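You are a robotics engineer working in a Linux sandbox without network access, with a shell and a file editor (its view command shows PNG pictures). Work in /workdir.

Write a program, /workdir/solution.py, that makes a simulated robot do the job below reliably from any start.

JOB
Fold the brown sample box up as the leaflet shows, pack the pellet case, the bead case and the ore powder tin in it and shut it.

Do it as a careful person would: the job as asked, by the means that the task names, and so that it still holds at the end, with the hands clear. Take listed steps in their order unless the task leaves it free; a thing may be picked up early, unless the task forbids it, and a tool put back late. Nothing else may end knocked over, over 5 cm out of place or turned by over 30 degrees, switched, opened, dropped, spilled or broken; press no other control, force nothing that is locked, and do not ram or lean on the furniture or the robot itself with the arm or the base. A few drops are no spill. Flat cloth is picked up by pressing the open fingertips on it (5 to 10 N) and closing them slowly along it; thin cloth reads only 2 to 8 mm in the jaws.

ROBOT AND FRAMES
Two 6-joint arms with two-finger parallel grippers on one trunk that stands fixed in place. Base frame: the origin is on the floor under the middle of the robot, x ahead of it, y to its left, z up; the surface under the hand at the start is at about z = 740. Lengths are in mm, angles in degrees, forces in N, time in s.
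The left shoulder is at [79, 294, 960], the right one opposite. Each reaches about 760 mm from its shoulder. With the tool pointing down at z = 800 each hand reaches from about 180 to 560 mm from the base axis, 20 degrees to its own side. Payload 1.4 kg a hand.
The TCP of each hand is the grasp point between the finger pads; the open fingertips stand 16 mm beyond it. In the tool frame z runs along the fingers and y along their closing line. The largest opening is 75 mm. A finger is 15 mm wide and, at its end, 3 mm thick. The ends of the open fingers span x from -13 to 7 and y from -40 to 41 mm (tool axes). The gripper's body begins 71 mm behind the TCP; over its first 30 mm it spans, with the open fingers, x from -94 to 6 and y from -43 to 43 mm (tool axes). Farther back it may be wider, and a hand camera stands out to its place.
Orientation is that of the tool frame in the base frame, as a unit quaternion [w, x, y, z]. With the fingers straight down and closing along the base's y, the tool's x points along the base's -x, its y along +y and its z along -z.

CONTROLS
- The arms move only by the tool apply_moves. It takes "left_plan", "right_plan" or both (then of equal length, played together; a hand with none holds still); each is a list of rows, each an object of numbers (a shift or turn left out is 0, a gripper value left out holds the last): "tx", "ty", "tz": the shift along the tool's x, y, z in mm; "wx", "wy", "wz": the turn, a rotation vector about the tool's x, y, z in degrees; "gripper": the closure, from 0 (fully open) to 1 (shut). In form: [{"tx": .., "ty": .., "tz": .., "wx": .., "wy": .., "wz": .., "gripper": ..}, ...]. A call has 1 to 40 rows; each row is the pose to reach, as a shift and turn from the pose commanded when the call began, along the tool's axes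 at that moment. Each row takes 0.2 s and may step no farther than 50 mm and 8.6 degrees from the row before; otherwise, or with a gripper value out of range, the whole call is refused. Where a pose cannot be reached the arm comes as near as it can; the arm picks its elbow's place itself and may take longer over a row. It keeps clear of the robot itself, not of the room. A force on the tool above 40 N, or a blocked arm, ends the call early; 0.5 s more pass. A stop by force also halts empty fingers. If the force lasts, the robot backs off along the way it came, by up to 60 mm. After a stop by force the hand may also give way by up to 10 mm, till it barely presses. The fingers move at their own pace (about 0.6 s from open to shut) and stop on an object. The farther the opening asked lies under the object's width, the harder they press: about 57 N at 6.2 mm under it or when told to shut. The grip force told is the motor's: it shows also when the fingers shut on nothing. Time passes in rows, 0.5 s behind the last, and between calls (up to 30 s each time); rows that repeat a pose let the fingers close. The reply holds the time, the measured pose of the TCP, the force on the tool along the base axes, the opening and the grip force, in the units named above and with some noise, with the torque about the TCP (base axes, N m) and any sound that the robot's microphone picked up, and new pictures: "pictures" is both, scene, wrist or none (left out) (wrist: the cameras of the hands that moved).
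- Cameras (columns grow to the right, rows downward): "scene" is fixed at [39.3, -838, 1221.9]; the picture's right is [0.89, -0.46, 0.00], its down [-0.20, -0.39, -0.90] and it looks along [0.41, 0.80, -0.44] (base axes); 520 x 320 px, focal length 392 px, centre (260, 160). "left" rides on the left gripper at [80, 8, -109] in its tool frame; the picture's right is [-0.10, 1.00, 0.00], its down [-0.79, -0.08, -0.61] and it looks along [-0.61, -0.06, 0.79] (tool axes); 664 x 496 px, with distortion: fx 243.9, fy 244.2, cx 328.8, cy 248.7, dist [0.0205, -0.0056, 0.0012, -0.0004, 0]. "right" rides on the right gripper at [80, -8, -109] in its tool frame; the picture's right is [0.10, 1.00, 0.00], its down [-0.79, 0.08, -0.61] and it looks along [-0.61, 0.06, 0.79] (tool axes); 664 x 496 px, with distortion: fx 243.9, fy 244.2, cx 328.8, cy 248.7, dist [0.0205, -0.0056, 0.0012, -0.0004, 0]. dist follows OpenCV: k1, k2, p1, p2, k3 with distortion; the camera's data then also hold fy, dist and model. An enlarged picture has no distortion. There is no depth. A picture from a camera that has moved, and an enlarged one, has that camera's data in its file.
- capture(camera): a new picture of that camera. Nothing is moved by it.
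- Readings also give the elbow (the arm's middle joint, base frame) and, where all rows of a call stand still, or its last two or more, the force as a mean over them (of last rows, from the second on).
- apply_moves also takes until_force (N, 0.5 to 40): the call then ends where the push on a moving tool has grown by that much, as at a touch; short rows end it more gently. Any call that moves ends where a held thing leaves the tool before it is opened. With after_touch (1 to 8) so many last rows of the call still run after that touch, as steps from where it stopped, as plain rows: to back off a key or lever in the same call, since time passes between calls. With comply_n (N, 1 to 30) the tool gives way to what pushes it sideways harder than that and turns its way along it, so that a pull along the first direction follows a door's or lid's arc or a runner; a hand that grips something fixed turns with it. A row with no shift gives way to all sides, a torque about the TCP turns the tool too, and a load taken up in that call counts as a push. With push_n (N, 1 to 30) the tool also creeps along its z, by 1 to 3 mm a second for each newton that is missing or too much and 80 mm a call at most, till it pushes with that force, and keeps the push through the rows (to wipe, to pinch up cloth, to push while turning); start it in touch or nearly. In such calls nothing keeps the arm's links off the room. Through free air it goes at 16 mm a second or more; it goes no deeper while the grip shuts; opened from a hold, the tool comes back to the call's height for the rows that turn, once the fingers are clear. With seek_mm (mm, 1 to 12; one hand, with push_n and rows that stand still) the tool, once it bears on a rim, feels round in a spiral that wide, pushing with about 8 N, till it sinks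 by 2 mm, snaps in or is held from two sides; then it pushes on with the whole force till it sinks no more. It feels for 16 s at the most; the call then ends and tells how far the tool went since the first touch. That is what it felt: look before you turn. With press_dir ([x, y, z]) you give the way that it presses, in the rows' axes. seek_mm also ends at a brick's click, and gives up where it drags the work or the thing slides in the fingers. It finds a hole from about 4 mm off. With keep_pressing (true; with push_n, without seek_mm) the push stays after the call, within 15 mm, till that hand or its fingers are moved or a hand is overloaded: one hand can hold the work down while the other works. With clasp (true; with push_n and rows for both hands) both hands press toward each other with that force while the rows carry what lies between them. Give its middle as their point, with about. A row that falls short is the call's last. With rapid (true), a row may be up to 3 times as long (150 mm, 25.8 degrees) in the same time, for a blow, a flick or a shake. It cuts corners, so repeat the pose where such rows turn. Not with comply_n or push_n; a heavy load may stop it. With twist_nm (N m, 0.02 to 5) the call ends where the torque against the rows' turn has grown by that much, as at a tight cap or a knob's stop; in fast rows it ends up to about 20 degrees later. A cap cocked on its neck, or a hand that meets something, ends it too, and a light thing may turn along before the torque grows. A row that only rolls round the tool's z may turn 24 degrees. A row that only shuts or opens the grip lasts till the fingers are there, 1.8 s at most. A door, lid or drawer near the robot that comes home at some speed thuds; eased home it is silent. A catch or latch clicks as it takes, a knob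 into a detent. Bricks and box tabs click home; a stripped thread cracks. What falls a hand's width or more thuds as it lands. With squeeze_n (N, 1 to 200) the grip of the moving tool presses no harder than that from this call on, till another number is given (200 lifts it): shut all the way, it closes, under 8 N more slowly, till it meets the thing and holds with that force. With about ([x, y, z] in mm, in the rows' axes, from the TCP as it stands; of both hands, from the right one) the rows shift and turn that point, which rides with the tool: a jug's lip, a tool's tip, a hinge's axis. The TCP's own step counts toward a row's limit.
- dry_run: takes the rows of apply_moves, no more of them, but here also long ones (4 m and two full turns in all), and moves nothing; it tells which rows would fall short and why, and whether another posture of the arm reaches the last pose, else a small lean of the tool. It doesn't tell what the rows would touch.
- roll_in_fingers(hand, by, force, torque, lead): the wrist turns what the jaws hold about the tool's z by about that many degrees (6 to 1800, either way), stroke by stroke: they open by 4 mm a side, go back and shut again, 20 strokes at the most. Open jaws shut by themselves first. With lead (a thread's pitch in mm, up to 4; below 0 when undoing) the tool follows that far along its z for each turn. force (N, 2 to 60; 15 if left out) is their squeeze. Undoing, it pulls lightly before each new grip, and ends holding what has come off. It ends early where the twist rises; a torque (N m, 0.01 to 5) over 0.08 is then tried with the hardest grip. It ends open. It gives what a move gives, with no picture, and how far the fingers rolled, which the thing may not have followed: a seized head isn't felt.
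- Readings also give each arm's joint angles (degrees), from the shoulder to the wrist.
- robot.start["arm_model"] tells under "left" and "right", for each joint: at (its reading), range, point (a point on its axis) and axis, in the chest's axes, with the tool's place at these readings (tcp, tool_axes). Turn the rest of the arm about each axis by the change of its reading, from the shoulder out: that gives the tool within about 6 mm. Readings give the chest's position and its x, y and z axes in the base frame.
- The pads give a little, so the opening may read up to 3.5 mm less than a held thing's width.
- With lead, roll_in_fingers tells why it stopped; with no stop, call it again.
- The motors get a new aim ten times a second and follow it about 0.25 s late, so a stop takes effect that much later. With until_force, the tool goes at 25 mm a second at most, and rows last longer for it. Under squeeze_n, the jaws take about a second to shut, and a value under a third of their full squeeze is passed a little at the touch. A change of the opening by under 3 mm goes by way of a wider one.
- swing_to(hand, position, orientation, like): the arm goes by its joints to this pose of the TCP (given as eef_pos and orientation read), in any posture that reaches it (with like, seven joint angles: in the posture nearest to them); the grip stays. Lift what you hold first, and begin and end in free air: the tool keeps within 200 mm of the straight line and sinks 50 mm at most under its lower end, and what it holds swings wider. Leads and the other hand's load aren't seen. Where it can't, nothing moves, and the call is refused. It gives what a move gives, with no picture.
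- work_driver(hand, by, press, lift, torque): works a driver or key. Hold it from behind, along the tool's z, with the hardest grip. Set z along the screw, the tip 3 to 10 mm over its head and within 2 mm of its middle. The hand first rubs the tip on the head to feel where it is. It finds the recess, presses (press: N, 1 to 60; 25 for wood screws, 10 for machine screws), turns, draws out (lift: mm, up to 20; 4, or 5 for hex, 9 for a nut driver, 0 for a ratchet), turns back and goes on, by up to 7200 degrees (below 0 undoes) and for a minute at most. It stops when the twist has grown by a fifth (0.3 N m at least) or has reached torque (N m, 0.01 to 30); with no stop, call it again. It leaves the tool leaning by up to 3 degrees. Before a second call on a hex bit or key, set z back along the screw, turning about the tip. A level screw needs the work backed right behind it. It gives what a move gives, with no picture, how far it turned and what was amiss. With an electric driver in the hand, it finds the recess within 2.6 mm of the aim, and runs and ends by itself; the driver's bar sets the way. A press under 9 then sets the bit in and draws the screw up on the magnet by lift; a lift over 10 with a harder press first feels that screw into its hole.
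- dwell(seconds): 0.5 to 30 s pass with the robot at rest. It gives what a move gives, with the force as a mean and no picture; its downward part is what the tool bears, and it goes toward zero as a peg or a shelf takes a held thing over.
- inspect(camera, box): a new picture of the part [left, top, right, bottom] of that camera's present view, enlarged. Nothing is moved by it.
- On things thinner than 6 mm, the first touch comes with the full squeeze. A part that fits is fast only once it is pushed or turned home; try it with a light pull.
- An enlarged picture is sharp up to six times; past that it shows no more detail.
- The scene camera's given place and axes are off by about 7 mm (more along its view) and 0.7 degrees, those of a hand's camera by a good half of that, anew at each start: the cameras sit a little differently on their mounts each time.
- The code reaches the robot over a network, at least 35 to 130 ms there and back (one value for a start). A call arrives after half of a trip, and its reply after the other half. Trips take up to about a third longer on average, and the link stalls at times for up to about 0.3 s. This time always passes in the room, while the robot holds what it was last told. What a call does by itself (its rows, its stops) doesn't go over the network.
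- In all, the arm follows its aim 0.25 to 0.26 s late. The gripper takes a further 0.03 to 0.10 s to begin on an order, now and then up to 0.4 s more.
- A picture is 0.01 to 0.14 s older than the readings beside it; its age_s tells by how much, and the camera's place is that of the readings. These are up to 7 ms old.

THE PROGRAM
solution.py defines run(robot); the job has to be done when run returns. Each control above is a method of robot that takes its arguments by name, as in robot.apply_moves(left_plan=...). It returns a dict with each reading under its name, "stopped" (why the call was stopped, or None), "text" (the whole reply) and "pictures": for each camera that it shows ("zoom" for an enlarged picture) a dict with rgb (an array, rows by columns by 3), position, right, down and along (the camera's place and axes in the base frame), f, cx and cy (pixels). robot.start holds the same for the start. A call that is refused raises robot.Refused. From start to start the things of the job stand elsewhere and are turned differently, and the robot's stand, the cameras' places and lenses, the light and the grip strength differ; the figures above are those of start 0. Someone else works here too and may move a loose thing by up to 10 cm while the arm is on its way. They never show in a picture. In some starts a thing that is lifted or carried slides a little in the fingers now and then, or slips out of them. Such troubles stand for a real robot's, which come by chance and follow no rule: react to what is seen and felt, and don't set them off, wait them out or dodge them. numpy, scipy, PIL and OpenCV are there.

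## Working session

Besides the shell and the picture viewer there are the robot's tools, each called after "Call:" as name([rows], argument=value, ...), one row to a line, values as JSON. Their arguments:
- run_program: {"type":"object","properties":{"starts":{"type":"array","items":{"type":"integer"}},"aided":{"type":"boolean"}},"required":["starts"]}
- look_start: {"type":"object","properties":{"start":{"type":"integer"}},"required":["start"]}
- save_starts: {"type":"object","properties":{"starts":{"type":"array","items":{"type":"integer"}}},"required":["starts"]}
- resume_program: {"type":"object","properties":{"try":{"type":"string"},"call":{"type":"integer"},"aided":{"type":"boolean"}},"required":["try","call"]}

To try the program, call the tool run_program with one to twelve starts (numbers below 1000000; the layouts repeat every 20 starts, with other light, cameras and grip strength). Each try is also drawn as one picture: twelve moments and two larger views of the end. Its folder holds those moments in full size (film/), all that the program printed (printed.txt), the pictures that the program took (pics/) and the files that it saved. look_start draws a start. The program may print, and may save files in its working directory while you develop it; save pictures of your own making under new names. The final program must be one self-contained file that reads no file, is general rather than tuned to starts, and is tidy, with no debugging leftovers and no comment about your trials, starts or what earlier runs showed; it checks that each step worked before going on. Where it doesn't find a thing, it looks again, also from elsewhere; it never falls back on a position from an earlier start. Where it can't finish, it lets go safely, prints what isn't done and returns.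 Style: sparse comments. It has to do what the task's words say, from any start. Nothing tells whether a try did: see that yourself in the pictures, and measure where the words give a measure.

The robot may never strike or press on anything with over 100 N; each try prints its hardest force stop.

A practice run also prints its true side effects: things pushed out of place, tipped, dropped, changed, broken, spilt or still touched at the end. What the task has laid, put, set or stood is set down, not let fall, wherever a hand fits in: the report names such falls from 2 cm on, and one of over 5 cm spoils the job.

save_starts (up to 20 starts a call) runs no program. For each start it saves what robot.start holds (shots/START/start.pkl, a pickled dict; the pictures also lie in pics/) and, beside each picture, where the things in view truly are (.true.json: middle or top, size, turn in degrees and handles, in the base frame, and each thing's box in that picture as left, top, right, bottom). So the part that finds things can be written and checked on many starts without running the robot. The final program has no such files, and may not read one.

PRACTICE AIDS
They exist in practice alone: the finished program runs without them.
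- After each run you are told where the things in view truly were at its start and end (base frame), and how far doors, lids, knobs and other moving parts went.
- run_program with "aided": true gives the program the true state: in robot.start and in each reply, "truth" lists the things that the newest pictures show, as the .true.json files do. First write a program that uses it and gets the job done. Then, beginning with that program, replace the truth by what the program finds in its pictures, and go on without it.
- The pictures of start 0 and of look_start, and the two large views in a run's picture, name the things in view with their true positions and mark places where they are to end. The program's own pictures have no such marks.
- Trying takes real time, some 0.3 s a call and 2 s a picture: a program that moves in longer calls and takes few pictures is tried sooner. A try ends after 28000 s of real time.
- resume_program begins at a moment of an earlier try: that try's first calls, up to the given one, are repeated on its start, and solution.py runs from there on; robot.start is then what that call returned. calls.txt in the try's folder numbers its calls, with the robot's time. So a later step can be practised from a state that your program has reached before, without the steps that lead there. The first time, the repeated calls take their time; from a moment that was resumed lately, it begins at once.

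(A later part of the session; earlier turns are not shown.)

```bash
cd /workdir; cat src/d_calib.py src/dd_track.py src/de_table.py
```

```text
CELL = 5.0
GRID = np.stack(np.meshgrid(np.arange(0, 900, CELL), np.arange(-850, 500, CELL), [TABLE], indexing="ij"), -1)[:, :, 0]
# Half of the flat blank's outline in the box frame (origin under the floor's middle, y toward the front wall).
HALF_OUTLINE = np.array([
    (0, 199.2), (28, 199.2), (31, 202.1), (63, 202.1), (66, 199.2), (78.1, 199.2), (80.9, 148.6), (81, 143), (87, 143),
    (87.5, 145.2), (124.5, 145.2), (134.6, 125.2), (134.6, 85.5), (136.5, 85.5), (136.5, -85.5), (134.6, -85.5),
    (134.6, -125.2), (124.5, -145.2), (87.5, -145.2), (86, -149), (97.8, -156), (109.4, -170), (118.1, -185),
    (124, -197.5), (124, -284.8), (80, -302.3), (80, -309), (74.5, -309), (62.8, -353.5), (0, -353.5)])
OUTLINE = np.vstack([HALF_OUTLINE, HALF_OUTLINE[-2:0:-1] * (-1, 1)])


def along_edges(corners, spacing, margin=3.0):
    """Points along a closed polygon, with the direction of their edges."""
    points, directions = [], []
    for a, b in zip(corners, np.roll(corners, -1, axis=0)):
        length = np.linalg.norm(b - a)
        if length > 2 * margin + 2:
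            for s in np.linspace(margin, length - margin, max(2, int(length / spacing))):
                points.append(a + s * unit(b - a))
                directions.append(unit(b - a))
    return np.array(points), np.array(directions)


def across(view, camera, points, directions, reach):
    """Colour profiles across projected edges: pixels, normals, offsets along the normals, colours."""
    pixels = view.project(points, camera)
    tangents = view.project(points + directions, camera) - pixels
    tangents /= np.linalg.norm(tangents, axis=1, keepdims=True) + 1e-9
    normals = np.column_stack([-tangents[:, 1], tangents[:, 0]])
    offsets = np.arange(-reach - 4, reach + 4.01, 0.25)
    colours = 0
    for side in (-1, 0, 1):
        at = (pixels[:, None] + normals[:, None] * offsets[:, None] + side * tangents[:, None]).astype(np.float32)
        colours = colours + cv2.remap(view.rgb, at[..., 0], at[..., 1], cv2.INTER_LINEAR, borderMode=cv2.BORDER_REPLICATE) / 3
    return pixels, normals, offsets, colours


def is_card(rgb):
    r, g, b = np.moveaxis(np.asarray(rgb, float) + 3, -1, 0)
    return (r > 18) & (r > 1.08 * g) & (r < 1.7 * g) & (g > 1.12 * b) & (r > 1.35 * b) & (r / g < 1.12 * g / b)


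def is_table(rgb):
    r, g, b = np.moveaxis(np.asarray(rgb, float), -1, 0)
    return (g > 1.1 * r + 1.5) & (g > b)


def is_ground(rgb):
    """Table, or the grey of the floor and the robot."""
    return is_table(rgb) | (rgb[..., 0] < 1.15 * rgb[..., 2])


def card_border(view, camera, points, directions, reach):
    """Pixels and normals of an outline, how far along the normals the card ends, and where that was found."""
    pixels, normals, offsets, colours = across(view, camera, points, directions, reach)
    slope = ndimage.gaussian_filter1d(colours[..., 0] - colours[..., 1], 4, axis=1, order=1)
    slope *= is_card(np.roll(colours, -14, axis=1)) & is_ground(np.roll(colours, 14, axis=1))
    slope, offsets = slope[:, 16:-16], offsets[16:-16]
    gaps = offsets[slope.argmax(1)]
    return pixels, normals, gaps, (slope.max(1) > 0.6) & view.shows(pixels + normals * gaps[:, None])


def measure_mount(view):
    """The hand camera's offset on its mount, from the open fingers' outline, with the root of its information."""
    points, directions = [], []
    for side in (-1, 1):
        corners = (FINGER_OUTLINE + (0, view.width / 2, 0)) * (1, side, 1)
        for a, b, shares in zip(corners, corners[1:], (np.linspace(0.15, 0.92, 14), np.linspace(0.1, 0.9, 10), [0.5] * 3,
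                                                       (0.3, 0.5, 0.7), np.linspace(0.1, 0.9, 10))):
            points += [a + s * (b - a) for s in shares]
            directions += [side * unit(b - a)] * len(shares)
    points, directions, x = np.array(points), np.array(directions), np.zeros(6)
    every = np.arange(len(points))
    for reach in (12, 6, 3, 2):
        pixels, normals, offsets, colours = across(view, MOUNT[view.hand] @ nudge(x), points, directions, reach)
        slope = ndimage.gaussian_filter1d(colours.mean(2), 3, axis=1, order=1)
        best = slope[:, 16:-16].argmax(1) + 16
        found, good = pixels + normals * offsets[best, None], slope[every, best] > 1.0

        def misfit(x):
            gaps = ((view.project(points, MOUNT[view.hand] @ nudge(x)) - found) * normals).sum(1)
            return np.r_[gaps[good] / 0.3, x / ERROR_SPREAD[1]]
        x = least_squares(misfit, x, loss="soft_l1").x
    return x


def from_above(view, height=TABLE):
    """The picture's colours at the points of GRID; black where it doesn't show them."""
    return view.sample(view.soft, GRID + (0, 0, height - TABLE))


def best_match(evidence, outline, yaws):
    """Score and pose at which an outline covers most evidence, with least just around it."""
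    best = (-np.inf, None)
    for yaw in yaws:
        shape = np.zeros((171, 171), np.uint8)
        cv2.fillPoly(shape, [np.round((outline @ about(Z, yaw)[:2, :2].T)[:, ::-1] / CELL + 85).astype(np.int32)], 1)
        kernel = 2 * shape.astype(np.float32) - cv2.dilate(shape, np.ones((11, 11), np.uint8))
        score = cv2.filter2D(np.float32(evidence), -1, kernel, borderType=cv2.BORDER_CONSTANT) / shape.sum()
        cell = np.unravel_index(score.argmax(), score.shape)
        if score[cell] > best[0]:
            best = score[cell], pose(about(Z, yaw), GRID[cell])
    return best


def search_blank(views):
    """The flat blank's rough place."""
    evidence = sum(np.where(is_card(colours), 1, -1.0 * (colours.max(2) > 60)) for colours in map(from_above, views))
    return best_match(evidence, OUTLINE, range(-60, 61, 3))[1]


def camera_over_blank(view, guess):
    """How many points of the outline agree, and the camera's pose in the flat blank's frame, with its covariance."""
    flat, directions = along_edges(OUTLINE, 4)
    directions = np.column_stack([directions, np.zeros(len(flat))])
    near = ((guess[:2, 3] - flat) * np.cross(Z, directions)[:, :2]).sum(1) > 0
    points = np.column_stack([flat, np.where(near, CARD / 2, CARD)])
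    x = np.zeros(6)
    for reach in (30, 20, 12, 6, 3, 2):
        pixels, normals, gaps, good = card_border(view, guess @ nudge(x), points, directions, reach)
        found = pixels + normals * gaps[:, None]
        if good.sum() < 30:
            return 0, guess, None

        def misfit(x):
            gaps = ((view.project(points, guess @ nudge(x)) - found) * normals).sum(1)
            return np.r_[(gaps / np.where(near, 1.0, 0.35))[good], x / vec(20, 20, 20, 5, 5, 5) * max(1, reach / 2)]
        fit = least_squares(misfit, x, loss="soft_l1", ftol=1e-3)
        x = fit.x
    return (np.abs(fit.fun) < 1.5).sum(), guess @ nudge(x), 4 * np.linalg.inv(fit.jac.T @ fit.jac)


def on_table(x):
    return pose(about(Z, x[2]), (x[0], x[1], TABLE))


def table_place(T):
    return vec(T[0, 3], T[1, 3], np.degrees(np.arctan2(T[1, 0], T[0, 0])))


class Calibration:
    """Fits both arms' errors to pictures of the flat blank."""

    def __init__(self, arms):
        self.arms, self.sights, self.places = arms, [], []
        self.mounts = {hand: [] for hand in HANDS}

    def sight(self, view, blank):
        agreeing, seen, spread = max((camera_over_blank(view, inverse(place) @ view.pose) for place in (blank, search_blank([view]))),
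                                     key=lambda result: result[0])
        if agreeing > 70:
            spread = spread + np.diag(vec(0.25, 0.25, 0.25, 0.06, 0.06, 0.06) ** 2)
            return view, len(self.places), seen, np.linalg.inv(np.linalg.cholesky(spread))

    def take(self, views):
        """Returns the blank's pose and corrects the views' places, or returns None if they don't agree."""
        for view in views:
            self.mounts[view.hand].append(measure_mount(view))
        blank = search_blank(views)
        for _ in range(2):
            sights = list(filter(None, (self.sight(view, blank) for view in views)))
            while sights:
                errors, places, misses = self.solve(self.sights + sights, self.places + [table_place(blank)])
                if misses[-len(sights):].max() < 1.5:
                    break
                sights.pop(misses[-len(sights):].argmax())
            else:
                return None
            blank = on_table(places[-1])
            for view in views:
                view.pose = self.camera(view, errors)
        if len(sights) > 0.7 * len(views):
            self.sights, self.places = self.sights + sights, list(places)
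            for hand in HANDS:
                self.arms[hand].errors = errors[hand]
            return blank

    def camera(self, view, errors):
        arm = self.arms[view.hand]
        return arm.tool(view.q, view.heading, errors[view.hand]) @ arm.mount(errors[view.hand])

    def solve(self, sights, guesses):
        tips = vec((0, -OPEN / 2, 16), (0, OPEN / 2, 16))
        seen_tips = {hand: apply(inverse(MOUNT[hand] @ nudge(np.median(self.mounts[hand], axis=0))), tips) for hand in HANDS}

        def unpack(x):
            return dict(zip(HANDS, ERROR_MEAN + x[:72].reshape(2, 6, 6) * ERROR_SPREAD)), x[72:].reshape(-1, 3)

        def misfit(x):
            errors, places = unpack(x)
            parts = []
            for view, place, seen, weight in sights:
                gap = inverse(on_table(places[place]) @ seen) @ self.camera(view, errors)
                parts.append(weight @ np.r_[gap[:3, 3], np.degrees(cv2.Rodrigues(gap[:3, :3])[0][:, 0])])
            for hand, arm in self.arms.items():
                parts.append(((apply(inverse(arm.mount(errors[hand])), tips) - seen_tips[hand]) / (0.3, 0.3, 0.8)).ravel())
            return np.concatenate(parts + [x[:72], (places - guesses).ravel() / 100])
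        known = [(self.arms[hand].errors - ERROR_MEAN) / ERROR_SPREAD for hand in HANDS]
        fit = least_squares(misfit, np.r_[np.ravel(known), np.ravel(guesses)], ftol=1e-3, max_nfev=12)
        return *unpack(fit.x), np.sqrt((fit.fun[:6 * len(sights)].reshape(-1, 6) ** 2).mean(1))


def panel_bounds(corners):
    """Half planes (a, b, c) whose common part is the panel."""
    corners = np.array(corners, float)
    steps = np.roll(corners, -1, axis=0) - corners
    normals = steps[:, ::-1] * (1, -1) / np.linalg.norm(steps, axis=1)[:, None]
    return np.resize(np.column_stack([normals, -(normals @ corners.T).max(1)]), (8, 3))


def panel_corners(angles):
    return np.array([apply(T, np.pad(np.resize(PANELS[name][3], (8, 2)), ((0, 0), (0, 1)))) for name, T in folded(angles).items()])


LID_RESTS = np.vstack([(89, 92), np.linspace((50, 55), (44, 1), 14), np.linspace((44, -2), (1, -2), 18)])
BOUNDS = np.array([panel_bounds(panel[3]) for panel in PANELS.values()])
RIMS = {name: [np.pad(part, ((0, 0), (0, 1))) for part in along_edges(np.array(panel[3], float), 5)] for name, panel in PANELS.items()}


class Sighting:
    """Measures the partly folded box in one picture."""

    def __init__(self, view):
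        self.view, soft = view, view.soft
        self.card = np.where(is_card(soft), 1, -1.0 * (is_table(soft) | (soft.min(2) > 90))).astype(np.float32)
        self.slopes = [cv2.Sobel(np.log(soft + 12), cv2.CV_32F, 1 - k, k) / 8 for k in (0, 1)]

    def depths(self, frames, points):
        """Where the line of sight through each point first meets a panel, as a share of the way to the point."""
        back = np.array([inverse(T)[:3] for T in frames.values()])
        eye = back @ self.view.pose[:, 3]
        rays = np.einsum("pij,nj->npi", back[:, :, :3], points - self.view.pose[:3, 3])
        share = (CARD / 2 - eye[:, 2]) / (rays[..., 2] + 1e-9)
        spots = eye[:, :2] + rays[..., :2] * share[..., None]
        within = (np.einsum("pkj,npj->npk", BOUNDS[..., :2], spots) + BOUNDS[..., 2] < 0.5).all(2)
        return np.where(within & (share > 0), share, np.inf).min(1)

    def rims(self, box, angles, names):
        """Points along the rims of those panels, and how the camera sees them."""
        frames = {name: box @ T for name, T in folded(angles).items()}
        T = np.concatenate([[frames[name]] * len(RIMS[name][0]) for name in names])
        flat, tangents = (np.vstack([RIMS[name][k] for name in names]) for k in (0, 1))
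        middle = np.einsum("nij,nj->ni", T[:, :3, :3], flat + CARD / 2 * Z) + T[:, :3, 3]
        tangents, normals = np.einsum("nij,nj->ni", T[:, :3, :3], tangents), T[:, :3, 2]
        outward, sight = np.cross(tangents, normals), middle - self.view.pose[:3, 3]
        distance = np.linalg.norm(sight, axis=1)
        aside = np.cross(tangents, sight)
        sense = np.sign((aside * outward).sum(1))[:, None]
        length = np.linalg.norm(aside, axis=1)
        aside *= sense / length[:, None]
        skin = normals * np.sign((aside * normals).sum(1))[:, None] * CARD / 2
        beyond = middle + skin + aside * (1 + distance[:, None] / 80)
        seen = (self.depths(frames, middle + skin) > 1 - 4 / distance) & self.view.shows(self.view.project(middle))
        return SimpleNamespace(outer=middle + skin, inner=middle - skin, within=middle - 4 * outward, beyond=beyond,
                               tangents=tangents * np.sign((sight * normals).sum(1))[:, None], weight=seen * length / distance ** 2,
                               free=seen & np.isinf(self.depths(frames, beyond)),
                               panel=np.concatenate([[name] * len(RIMS[name][0]) for name in names]))

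    def support(self, box, angles, names):
        """How well the picture bears out those panels' rims."""
        rims = self.rims(box, angles, names)
        normals = self.view.project(rims.beyond) - self.view.project(rims.outer)
        normals /= np.linalg.norm(normals, axis=1, keepdims=True) + 1e-9
        both = np.array([rims.outer, rims.inner])
        slope = sum(self.view.sample(self.slopes[k], both) * normals[:, k, None] for k in (0, 1))
        edge = np.tanh(np.abs(slope).mean(2) / 0.05).mean(0)
        within, beyond = self.view.sample(self.card, np.array([rims.within, rims.beyond]))
        worth = np.maximum(within, 0) * (edge - 0.4) + np.minimum(within, 0) - 0.5 * rims.free * np.maximum(beyond, 0)
        return rims.weight @ worth

    def scan(self, box, angles, name, hinges):
        """The best support for a panel and those that hang on it, and the angles of the given hinges among them."""
        most = 70 if name in ("top", "inner") and angles["front"] < 80 else 112
        names, choices = borne_by(name, hinges), np.arange(-30.5 if name.endswith(" ear") else 0.5, most, 1.5)
        peaks = [(0.0, {})]
        if name in hinges:
            supports = ndimage.gaussian_filter1d([self.support(box, {**angles, name: choice}, names) for choice in choices], 0.7)
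            supports -= 1e-4 * np.minimum(np.abs(choices - angles[name]), 20)
            tops = np.flatnonzero(supports == ndimage.maximum_filter1d(supports, 5))
            peaks = [(supports[k], {name: float(choices[k])}) for k in sorted(tops, key=lambda k: -supports[k])[:3]]
        results = []
        for support, found in peaks:
            for child in hinges:
                if PANELS[child][0] in names:
                    more, others = self.scan(box, {**angles, **found}, child, hinges)
                    support, found = support + more, {**found, **others}
            results.append((support, found))
        return max(results, key=lambda result: result[0])

    def cover(self, corners):
        """By how much card outweighs all else where panels with these corners would show."""
        card = self.card[::3, ::3]
        shape = np.zeros(card.shape, np.uint8)
        for panel in np.int32(self.view.project(corners) / 3):
            cv2.fillConvexPoly(shape, panel, 1)
        return card[shape > 0].sum()

    def search(self, box, angles):
        """The place near the given one where the box covers most card."""
        corners = panel_corners(angles)
        for step, count in ((22, 6), (8, 2)):
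            shifts = np.arange(-count, count + 1) * step
            places = (box @ pose(about(Z, yaw * step), (u, v, 0)) for u in shifts for v in shifts for yaw in (-1, -0.5, 0, 0.5, 1))
            box = max(places, key=lambda place: self.cover(apply(place, corners)))
        return box

    def search_lid(self, box, angles):
        """Of the ways in which the back wall and the lid can come to rest, the one that covers most card."""
        choices = ({**angles, "back": back, "lid": lid} for back, lid in LID_RESTS)
        return max(choices, key=lambda choice: self.cover(apply(box, panel_corners(choice))))

    def fit(self, box, angles, names, reaches, loose=()):
        """Draws the outline of those panels to where card meets table: place, angles, share of the outline found, doubt in mm."""
        camera = self.view.pose
        spread = np.r_[15, 15, 4, 0.7, 0.7, 0.7, 0.2, 0.2, 0.2, [5 if name in loose else 2 if angles[name] else 0.2 for name in HINGES]]

        def state(x):
            x = x * spread
            return box @ nudge((x[0], x[1], 0, 0, 0, x[2])), camera @ nudge(x[3:9]) @ inverse(camera), {
                name: angles[name] + change for name, change in zip(HINGES, x[9:])}

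        def frames(x):
            place, error, bent = state(x)
            return {name: error @ place @ T for name, T in folded(bent).items()}
        x, steps = np.zeros(len(spread)), np.eye(len(spread))
        for reach in reaches:
            place, error, bent = state(x)
            rims = self.rims(error @ place, bent, names)
            if rims.free.sum() < 10:
                return box, angles, 0.0, np.inf
            points, panels = rims.outer[rims.free], rims.panel[rims.free]
            pixels, normals, gaps, good = card_border(self.view, camera, points, rims.tangents[rims.free], reach)
            now, J = frames(x), []
            for step in steps:
                then, moved = frames(x + step / 100), points.copy()
                for name in set(panels):
                    moved[panels == name] = apply(then[name] @ inverse(now[name]), points[panels == name])
                J.append(((self.view.project(moved) - pixels) * normals).sum(1) * 100)
            J, change, left = np.array(J), np.zeros(len(x)), gaps
            for scale in np.linspace(reach, max(0.7, reach / 8), 8):
                weights = good / (1 + (left / scale) ** 2) ** 2 / (2 * scale) ** 2
                information = (J * weights) @ J.T + steps
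                change = np.linalg.solve(information, (J * weights) @ gaps - x)
                left = gaps - change @ J
            x += change
        within, beyond = self.view.sample(self.card, np.array([rims.within, rims.beyond]))[:, rims.free]
        found = good & (np.abs(left) < 2)
        missed = ~found & ((within < -0.5) | (beyond > 0.5))
        doubt = np.sqrt(np.diag(np.linalg.inv(information))[:3]) * spread[:3] * (1, 1, 2)
        place, _, bent = state(x)
        return place, {name: angles[name] and bent[name] for name in HINGES}, found.sum() / (found.sum() + missed.sum() + 3), doubt.max()

    def measure(self, box, angles, hinges):
        """Place, angles, share of the outline found and doubt; the given hinges may have moved by any amount."""
        steady, reaches = borne_by("floor", hinges), (24, 14, 8, 4)
        place, _, share, doubt = self.fit(box, angles, steady, reaches)
        if doubt > 4:
            steady = list(PANELS)
            place, _, share, _ = self.fit(box, angles, steady, reaches)
        if share < 0.75:
            other, _, better, _ = self.fit(self.search(box, angles), angles, steady, reaches)
            place = other if better > share + 0.1 else place
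        scanned = hinges
        if "back" in hinges:
            angles, scanned = self.search_lid(place, angles), ()
        return self.fit(place, {**angles, **self.scan(place, angles, "floor", scanned)[1]}, list(PANELS), (6, 3, 2), hinges)


CASE_HEIGHT = 18.0
LEAFLET_WIDTH = 420.0
LEAFLET_DEPTH = 140.0
LEAFLET_LEAN = 25.0


def is_red(rgb):
    return rgb[..., 0] > 1.9 * rgb[..., 1:].max(-1) + 3


def is_blue(rgb):
    return (rgb[..., 2] > 1.6 * rgb[..., 0] + 3) & (rgb[..., 2] > 1.2 * rgb[..., 1])


def is_pale(rgb):
    return (rgb.max(-1) < 1.25 * rgb.min(-1)) & (rgb[..., 1] > 35) & ~is_table(rgb)


# For each case: the colour of its lid, half its width, and whether it is square.
CASES = {"pellet case": (is_red, 25.5, False), "bead case": (is_blue, 24.5, True), "ore powder tin": (is_pale, 25.5, False)}


def case_rim(name, places, margin):
    """For each place (x, y, yaw), points that far outside the case and the normals there, as complex numbers."""
    _, half, square = CASES[name]
    rim = np.exp(1j * np.radians(np.arange(5, 360, 10)))
    normals = 1j ** np.round(np.angle(rim) / (np.pi / 2)) if square else rim
    rim = normals * (half + margin + 1j * half * np.angle(rim / normals))
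    turns = np.exp(1j * np.radians(places[:, 2:]))
    return places[:, :1] + 1j * places[:, 1:2] + turns * rim, turns * normals


def find_case(name, view):
    """A score up to 1, and the place (x, y, yaw) where the picture best shows the case."""
    own, ground = np.float32(CASES[name][0](view.soft)), np.float32(is_table(view.soft) | is_card(view.soft))
    other = np.float32(is_red(view.soft) | is_blue(view.soft)) * (1 - own)

    def share(image, places, margin, outline=True):
        flat, normals = case_rim(name, places, margin)
        low = outline & (((complex(*view.pose[:2, 3]) - flat) / normals).real > 0)
        return view.sample(image, np.stack([flat.real, flat.imag, TABLE + np.where(low, 2, CASE_HEIGHT)], -1)).mean(1)

    def score(places, slack):
        lid = np.minimum(1, 1.5 * share(own, places, -4, False)) - share(other, places, -4, False)
        return lid * share(ground, places, slack) - share(own, places, slack) / 2 - share(ground, places, -14, False)
    places = GRID[ndimage.uniform_filter(view.sample(own, GRID + CASE_HEIGHT * Z), 11) > 0.12] * (1, 1, 0)
    places = places[np.linalg.norm(places[:, :2] - view.pose[:2, 3], axis=1) < 2 * (view.pose[2, 3] - TABLE)]
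    if not len(places):
        return 0.0, None
    place = places[score(places, 9).argmax()]
    for step, yaws in ((2.0, np.arange(-45, 45, 6)), (0.6, np.arange(-6, 7, 1.5))):
        shifts = step * np.arange(-5, 6)
        places = place + np.stack(np.meshgrid(shifts, shifts, yaws if CASES[name][2] else 0), -1).reshape(-1, 3)
        place = places[sum(share(own, places, -margin, False) - share(own, places, margin) for margin in (1, 2, 4)).argmax()]
    return float(score(place[None], 5)[0]), place


def table_cells(views, blank):
    """The cells of GRID where some picture shows the work table's top, and those together with where the blank lies."""
    seen = np.any([is_table(from_above(view)) for view in views], axis=0)
    corners = np.int32((OUTLINE @ blank[:2, :2].T + blank[:2, 3] - GRID[0, 0, :2])[:, ::-1] / CELL + 0.5)
    labels = ndimage.label(ndimage.binary_opening(cv2.fillPoly(np.uint8(seen), [corners], 1), iterations=2))[0]
    flat = (np.bincount(labels.ravel())[labels] > 600) & (labels > 0)
    return ndimage.binary_opening(flat & seen), flat


def hull(cells):
    corners = cv2.convexHull(np.argwhere(cells.T).astype(np.int32))
    return cv2.fillConvexPoly(np.zeros(cells.shape, np.uint8), corners, 1) > 0


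def find_leaflet(views, flat):
    """The middle of the leaflet's foot, or None: a pale border of its width behind what lies flat."""
    pale = np.any([is_pale(from_above(view)) for view in views], axis=0) & ~flat
    border = np.roll(flat, 2, axis=0) & np.roll(pale, -1, axis=0) & np.roll(pale, -4, axis=0)
    votes = border - 1.0 * (np.roll(flat, -2, axis=0) | np.roll(pale, 2, axis=0))
    along, best, foot = np.arange(-LEAFLET_WIDTH / 2, LEAFLET_WIDTH / 2, CELL) / CELL, 0.25, None
    for slope in np.linspace(-0.14, 0.14, 15):
        line = np.abs(np.arange(-8, 9)[:, None] - slope * along) < 1.5
        score = cv2.filter2D(votes, -1, line / line.sum(), borderType=cv2.BORDER_CONSTANT) * (np.abs(GRID[..., 1]) < 450)
        if score.max() > best:
            best, foot = score.max(), GRID[np.unravel_index(score.argmax(), score.shape)] - (CELL / 2 + 150 * abs(slope)) * X
    return foot
```

```bash
cd /workdir; cat src/e_job.py; cat exp/dev.py exp/full.py
```

```text
def aim(yaw=0.0, lean=0.0, toward=None):
    """Fingers down with the hand's body toward yaw, then leaning so that they point toward that or another heading."""
    heading = about(Z, yaw if toward is None else toward) @ X
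    return about(np.cross(-Z, heading), lean) @ about(Z, yaw) @ np.diag([-1.0, 1.0, -1.0])


def over_table(x, y, height, yaw=0.0, lean=0.0, width=OPEN):
    return Way(pose(aim(yaw, lean), (x, y, TABLE + height)), width)


PARKED = {"left": over_table(340, 190, 170, -30), "right": over_table(350, -420, 225)}
# Where the hands go for a first look round: x, y, height, yaw and lean, left and right.
LOOKOUTS = [((340, 70, 200, -15, 0), (330, -220, 200, 10, 0)), ((390, 80, 140, -80, 12), (380, -330, 150, 80, 0)),
            ((425, 140, 180, -25, 18), (370, -200, 130, -60, 0)), ((330, 30, 100, -45, 10), (390, -290, 180, 0, 20))]


class Bench:
    """What the robot knows of the table and the things on it."""

    def __init__(self, robot):
        self.body = Body(robot)
        self.arms = self.body.arms
        self.calibration = Calibration(self.arms)
        self.angles = dict.fromkeys(HINGES, 0.0)
        self.box = self.table = self.leaflet = None
        self.cases = {}
        self.locked = self.carrying = False
        self.attempt = 0

    @property
    def detour(self):
        """A shift of the lookouts, so that each attempt at a step sees things from elsewhere."""
        return vec(0, 18 * sin(120 * self.attempt), 6 * self.attempt)

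    def at(self, point, R, width=None, force=(0, 0, 0)):
        """A waypoint given in the box frame."""
        return Way(self.box @ pose(R, point), width, self.box[:3, :3] @ force)

    def go(self, hand, ways, **options):
        self.body.move(**{hand: ways}, **options)

    def rise(self, *hands, height=80):
        ways = {hand: self.arms[hand].way for hand in hands}
        paths = {hand: [way.moved(), way.moved((TABLE + height - way.T[2, 3]) * Z)]
                 for hand, way in ways.items() if way.T[2, 3] < TABLE + height - 3}
        if paths:
            self.body.move(speed=110, **paths)

    def tour(self, stations, shift=(0, 0, 0)):
        views = []
        for left, right in stations:
            self.body.swing(left=left.moved(shift), right=right.moved(shift))
            views += [self.body.look(hand) for hand in HANDS]
        return views

    def calibrate(self, views):
        """Calibrates the arms on the flat blank, and finds it."""
        blank = self.calibration.take(views)
        if blank is None:
            raise Trouble("the pictures do not agree on where the blank lies")
        self.box = blank

    def look_round(self):
        first, *others = [[over_table(*lookout) for lookout in pair] for pair in LOOKOUTS]
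        views = self.tour([first], self.detour)
        toward_blank = np.clip(search_blank(views)[:3, 3] - (400, -110, 0), (0, -90, 0), (70, 0, 0))
        views += self.tour(others, self.detour + toward_blank)
        self.calibrate(views)
        bare, flat = table_cells(views, self.box)
        self.leaflet = find_leaflet(views, flat)
        if self.leaflet is None:
            raise Trouble("the leaflet was not found")
        self.table = hull(bare)
        for name in CASES:
            self.locate(name, views)

    def look_closely(self):
        at = self.at
        self.rise(*HANDS)
        self.calibrate(self.tour([(at((-20, 130, 80), aim(-110), OPEN), at((0, -220, 90), aim(85), OPEN)),
                                  (at((10, 150, 90), aim(10, 15)), at((-20, -230, 70), aim(-10))),
                                  (at((0, 190, 70), aim(0, 35, -70)), at((50, -90, 80), aim(90, 15, 20))),
                                  (at((-10, 160, 100), aim(-50)), at((-60, -90, 80), aim(90, 15, 160))),
                                  (at((20, 60, 70), aim(-85, 35)), at((0, -130, 80), aim(80, 35)))], self.detour))

    def locate(self, name, views):
        """Finds a case in these pictures, or else in new ones from other places."""
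        def sighted(view):
            score, place = find_case(name, view)
            expected = score > 0 and name in self.cases and np.linalg.norm((place - self.cases[name])[:2]) < 15
            return score + 0.25 * expected, place
        score, place = max(map(sighted, views), key=lambda result: result[0])
        for lookout in ((380, 120, 170, -10), (440, 170, 190, -90), (450, 190, 170, 0, 15), (330, -20, 170, -50), (400, 90, 190, 50)):
            if score > 0.62:
                break
            self.travel(over_table(*lookout, width=0))
            score, place = sighted(self.body.look("left"))
        if score <= 0.62:
            raise Trouble(f"the {name} was not found")
        self.cases[name] = place

    def short_of_leaflet(self, way):
        return way.moved(min(0, self.leaflet[0] - 110 + (way.T[2, 3] - TABLE) / 3 - way.T[0, 3]) * X)

    def travel(self, way):
        """Takes the left hand to a waypoint above the things, keeping in front of the leaflet on the way."""
        self.rise("left", height=90)
        now = self.arms["left"].way
        if apart(now.T, self.short_of_leaflet(now).T)[0] > 5:
            self.go("left", self.short_of_leaflet(now), speed=120)
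        self.body.swing(left=self.short_of_leaflet(way))
        if apart(way.T, self.short_of_leaflet(way).T)[0] > 5:
            self.go("left", way, speed=120)

    def vantage(self, hand, other=False):
        if hand == "left":
            v = 60 + max(0, BOX_Y - self.box[1, 3])
            return self.at((-10, v + 20, 150), aim(-75, 12), 0) if other else self.at((-10, v, 150), aim(-30, 12), 0)
        return self.at((10, -200, 200), aim(10), 0) if other else self.at((-10, -160, 180), aim(85), 0)

    def observe(self, hand, *hinges):
        """Measures the box's place and those hinges; if that fails, all that may have moved, and from elsewhere."""
        loose = [name for name in (borne_by("back") if self.locked else HINGES) if self.angles[name] or name in hinges]
        for attempt in range(4):
            if attempt:
                self.rise(hand, height=110)
                self.body.swing(**{hand: self.short_of_leaflet(self.vantage(hand, attempt == 3).moved(self.detour))})
            sighting = Sighting(self.body.look(hand))
            for unknown in (hinges, loose):
                box, angles, share, doubt = sighting.measure(self.box, self.angles, unknown)
                if share > 0.78 and doubt < 4:
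                    self.box, self.angles = box, angles
                    return
            if attempt:
                self.box = sighting.search(self.box, self.angles)
        raise Trouble("the box does not look as it should")

    def slide(self, goal):
        """Drags the box to the goal with the fingertips of both hands pressed on it."""
        spots = {"left": (25 if self.angles["front"] > 5 else 150, aim(-60, 20)), "right": (-215, aim(80))}
        hover, paths, ends = {}, {}, {}
        for hand, (v, R) in spots.items():
            u = np.clip(300 - apply(self.box, v * Y)[0], -10, 60)  # clear of the robot's platform
            first, ends[hand] = (Way(pose(R, apply(T, (u, v, CARD))), force=-8 * Z) for T in (self.box, goal))
            drag = 3.4 * unit(ends[hand].T[:3, 3] - first.T[:3, 3]) - 8 * Z
            hover[hand] = first.moved(85 * Z, 0)
            paths[hand] = [first.moved(), first, first.moved(force=drag), ends[hand].moved(force=drag)]
        self.rise(*HANDS)
        self.body.swing(**hover)
        for _ in range(3):
            self.body.move(**paths)
            short = {hand: (end.T - self.arms[hand].tip())[:3, 3] * (1, 1, 0) for hand, end in ends.items()}
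            paths = {hand: arm.way.moved(np.clip(short[hand], -15, 15), force=arm.way.force) for hand, arm in self.arms.items()}
            if max(map(np.linalg.norm, short.values())) < 3:
                break
        self.body.move(**ends)
        self.rise(*HANDS)
        self.box = goal
        self.body.swing(left=PARKED["left"], right=self.vantage("right"))
        self.observe("right")

    def settle(self, nearest, farthest, y, slack=0):
        """Brings the box square to the robot, with its middle at y and within that range of x; tells if it was moved."""
        nearest = min(nearest, farthest - 14)
        goal = vec((nearest + farthest) / 2, y, 0)
        for slides in range(5):
            if (np.abs(table_place(self.box) - goal) < vec(goal[0] - nearest, 14, 4) + (slack + 2 * slides) * vec(1, 1, 0.2)).all():
                return slides > 0
            self.slide(on_table(goal))
        raise Trouble("the box does not slide into place")

    def let_go(self):
        """Sets down what is carried, takes the force off, opens the fingers a little and raises the hands."""
        def set_down():
            way = self.arms["left"].way
            self.go("left", way.moved((TABLE + 5 - way.T[2, 3]) * Z), speed=40)

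        def loosen():
            self.body.move(hold=3, **{hand: Way(arm.tip(), min(OPEN, arm.width + 25)) for hand, arm in self.arms.items()})
        for action in [set_down] * self.carrying + [loosen, lambda: self.rise(*HANDS, height=130)]:
            for _ in range(3):
                with suppress(Trouble):
                    action()
                    break
        self.carrying = False


import pickle, json, time, builtins, os, traceback, glob
np.set_printoptions(precision=1, suppress=True, linewidth=220)
def log(*a, file='out.txt'):
    for name in {file, 'all.txt' if file == 'out.txt' else file}:
        with open(name, 'a') as f: builtins.print(*a, file=f)
def print(*a): builtins.print(*a); log('PRINT', *a)
NAMES = {n: n.replace('far', 'left').replace('near', 'right').replace('wing', 'lid wing') for n in HINGES}
NAMES.update(front='front wall', top='wall top', inner='inner wall', back='back wall', flap='lid flap')
def short(n): return n if ' ' not in n else ''.join(w[0] for w in n.split()).upper()
def truth(r):
    t = r.get('truth') or []
    t = t['things'] if isinstance(t, dict) else t
    return {x['name'].replace('brown sample box ', '').replace('brown sample ', ''): x for x in t}
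class Spy:
    def __init__(self, robot, n=0):
        self._r, self.n, self.start, self.Refused, self.truth, self.last, self.fresh = robot, n, robot.start, robot.Refused, truth(robot.start), robot.start, {}
    def __getattr__(self, name):
        if name.startswith('_'): raise AttributeError(name)
        def call(**kw):
            r = getattr(self._r, name)(**kw)
            self.n += 1
            if 'time_s' in r:
                self.last = r
                other = [l for l in r['text'].split('\n') if not l.startswith(('left_', 'right_', 'chest', 'time_s', 'stops so far', 'stopped in')) and 'joints allow' not in l]
                if other or r['stopped']: log(f'   #{self.n} {caller()} >>', (r['stopped'] or '')[:120], str(other)[:200])
            if r.get('pictures'):
                self.fresh = truth(r); self.truth.update(self.fresh)
            return r
        return call
def plain(o, memo):
    if isinstance(o, dict): return {k: plain(v, memo) for k, v in o.items() if k not in ('rgb', 'covered', 'soft', 'robot', 'heard')}
    if isinstance(o, (list, tuple)): return type(o)(plain(v, memo) for v in o)
    if type(o).__name__ in globals() and hasattr(o, '__dict__'):
        if id(o) not in memo:
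            memo[id(o)] = d = {'__c': type(o).__name__}
            d['d'] = plain(o.__dict__, memo)
        return memo[id(o)]
    return o
def rich(o, memo):
    if isinstance(o, dict) and '__c' in o:
        if id(o) not in memo:
            memo[id(o)] = x = object.__new__(globals()[o['__c']]); x.__dict__.update(rich(o['d'], memo))
        return memo[id(o)]
    if isinstance(o, dict): return {k: rich(v, memo) for k, v in o.items()}
    if isinstance(o, (list, tuple)): return type(o)(rich(v, memo) for v in o)
    return o
def loads(path): return rich(pickle.load(open(path, 'rb')), {})
def mark(job): pickle.dump(plain(job, {}), open(f'state_{job.body.robot.n}.pkl', 'wb'))
def arm_balls(self, q, width):
    T, points, axes = self.chain.forward(q)
    c, r = (x[:-1] for x in Way(T @ TIP, width).balls())
    roll = apply(T, (-44, 0, -166))
    forearm = points[3] + np.linspace(0, 1, 8)[:, None] * (points[2] - points[3])
    return np.vstack([c, roll + 1.4 * (points[4] - roll), forearm]), np.r_[r, 42, np.full(8, 40)]
def arm_push(self):
    T, points, axes = self.chain.forward(self.q)
    levers = np.cross(axes, (T @ TIP)[:3, 3] - points) / 1000
    return np.linalg.lstsq(levers / (STIFFNESS * FRICTION)[:, None], (self.sent - self.q) / FRICTION, rcond=None)[0]
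SKIP = {'call', 'caller', 'play', 'dev_play', 'move', 'go', 'swing', 'log', 'dev_observe', 'dev_measure', 'observe', 'dev_look', 'look', 'peek', '<lambda>', 'wrapped'}
def caller():
    f = [f for f in traceback.extract_stack() if f.name not in SKIP][-1]
    return f'{f.name}:{f.lineno}'
def state(spy, only=None):
    t = spy.fresh; b = t.get('box', {})
    return (f'box {b["centre"][0]:.0f},{b["centre"][1]:.0f},{(b["yaw"] + 360) % 360 - 180:.0f} t{b["tilt"]} ' if b else '') + ' '.join(f'{short(n)}={t[k]["now"]:.0f}' for n, k in NAMES.items() if k in t and abs(t[k]['now']) > 0.9 and (only is None or n in only))
def peek(job, cam):
    spy = job.body.robot; spy.capture(camera=cam); log(f'   #{spy.n} {caller()} PEEK', state(spy)); mark(job)
PEEK, JOB, FROM, UNTIL = {}, [], None, None
def install():
    play, measure, look, locate, init, take, leaflet = Body.play, Sighting.measure, Body.look, Bench.locate, Bench.__init__, Calibration.solve, find_leaflet
    def dev_play(self, rows, **o):
        try: return play(self, rows, **o)
        finally:
            job = JOB[0]; c = caller()
            for h in rows if job.box is not None else ():
                a = self.arms[h]; log(self.robot.n, c, h, *np.round(np.r_[a.q, a.sent, a.wanted, a.heading, a.way.force], 2), file='joints.txt'); Bi = inverse(job.box); T = Bi @ a.tip(); W = Bi @ a.way.T
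                log(f'#{self.robot.n} t{self.robot.last["time_s"]:.0f}', c, h[0], T[:3, 3], 'e', T[:3, 3] - W[:3, 3], f'r{apart(T, W)[1]:.0f} F', (Bi[:3, :3] @ arm_push(a)).round(), f'w {a.width} g {a.grip_force:.0f}', 'ft', np.round(self.robot.last[h + '_ft_force']), file='all.txt')
            if c.split(':')[0] in PEEK: peek(job, PEEK[c.split(':')[0]])
    def dev_look(self, hand):
        v = look(self, hand); spy = self.robot; job = JOB[0]
        v.rec = dict(view=plain(v, {}), rgb=cv2.imencode('.png', np.uint8(np.clip(v.rgb + 0.5, 0, 255)))[1], hand=hand, box=job.box, angles=dict(job.angles), hinges=None, truth=dict(spy.truth), fresh=list(spy.fresh), where=caller())
        pickle.dump(v.rec, open(f'obs_{spy.n}.pkl', 'wb')); LAST[:] = [v.rec]; del v.rec
        return v
    LAST = []
    def dev_measure(self, box, angles, hinges):
        r = B, A, share, doubt = measure(self, box, angles, hinges); spy = JOB[0].body.robot; b = spy.fresh.get('box')
        LAST[0]['hinges'] = hinges; pickle.dump(LAST[0], open(f'obs_{spy.n}.pkl', 'wb'))
        err = table_place(B) - vec(*b['centre'][:2], (b['yaw'] + 360) % 360 - 180) if b else ''
        T = {n: spy.fresh[k]['now'] for n, k in NAMES.items() if k in spy.fresh}
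        log(f'#{spy.n} t{spy.last["time_s"]:.0f} {caller()} {self.view.hand[0]}', table_place(B), 'e', err, f'tilt{b["tilt"]}' if b and b['tilt'] else '', f's{share:.2f} d{doubt:.1f}',
            *[f'{short(n)}={A[n]:.0f}' + (f'({T[n]:.0f})' if n in T else '') for n in HINGES if n in hinges or abs(T.get(n, A[n]) - A[n]) > 6])
        return r
    def dev_locate(self, name, views):
        locate(self, name, views); t = self.body.robot.truth.get(name)
        log(f'#{self.body.robot.n} t{self.body.robot.last["time_s"]:.0f}', name, self.cases[name], 'e', self.cases[name][:2] - t['centre'][:2] if t else '', 'uv', apply(inverse(self.box), (*self.cases[name][:2], TABLE))[:2]); mark(self)
    def dev_solve(self, *a):
        t0 = time.process_time(); r = take(self, *a); log('calib', r[1][-1], 'miss', r[2], f'{time.process_time() - t0:.0f}s'); return r
    def dev_init(self, robot):
        if FROM:
            self.__dict__.update(loads(glob.glob(f'/workdir/runs/{FROM[0]}*/state_{FROM[1]}.pkl')[0]).__dict__); self.body.robot = Spy(robot, FROM[1])
        else: init(self, Spy(robot))
        JOB[:] = [self]
    observe = Bench.observe
    def dev_observe(self, *a, **k):
        r = observe(self, *a, **k); mark(self); return r
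    Body.play, Sighting.measure, Body.look, Bench.locate, Bench.__init__, Calibration.solve, Bench.observe = dev_play, dev_measure, dev_look, dev_locate, dev_init, dev_solve, dev_observe
    order = STEPS
    def wrap(name):
        f = getattr(Packer, name)
        def wrapped(self):
            if FROM and order.index(name) < order.index(FROM[2]) or UNTIL and order.index(name) > order.index(UNTIL): return
            mark(self); log(f'== {name} #{self.body.robot.n} t{self.body.robot.last["time_s"]:.0f} {time.strftime("%T")}', self.leaflet if name == 'clear_room' else '')
            try: return f(self)
            except Trouble:
                FAILS.append(name)
                if len(FAILS) > MAXFAIL:
                    log(traceback.format_exc()[-160:]); peek(self, 'scene'); raise Enough
                raise
        setattr(Packer, name, wrapped)
    for name in order: wrap(name)
class Enough(Exception): pass
STEPS = 'look_round clear_room look_closely raise_sides fold_ears lock_front raise_lid_rim raise_back pack shut_lid'.split()
FAILS, MAXFAIL = [], 3
real_run = run
def run(robot):
    install()
    try: real_run(robot)
    except Enough: return
    except Exception: log(traceback.format_exc()[-1500:]); return
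    peek(JOB[0], 'scene'); log('END', time.strftime('%T'))
MAXFAIL = 5
```

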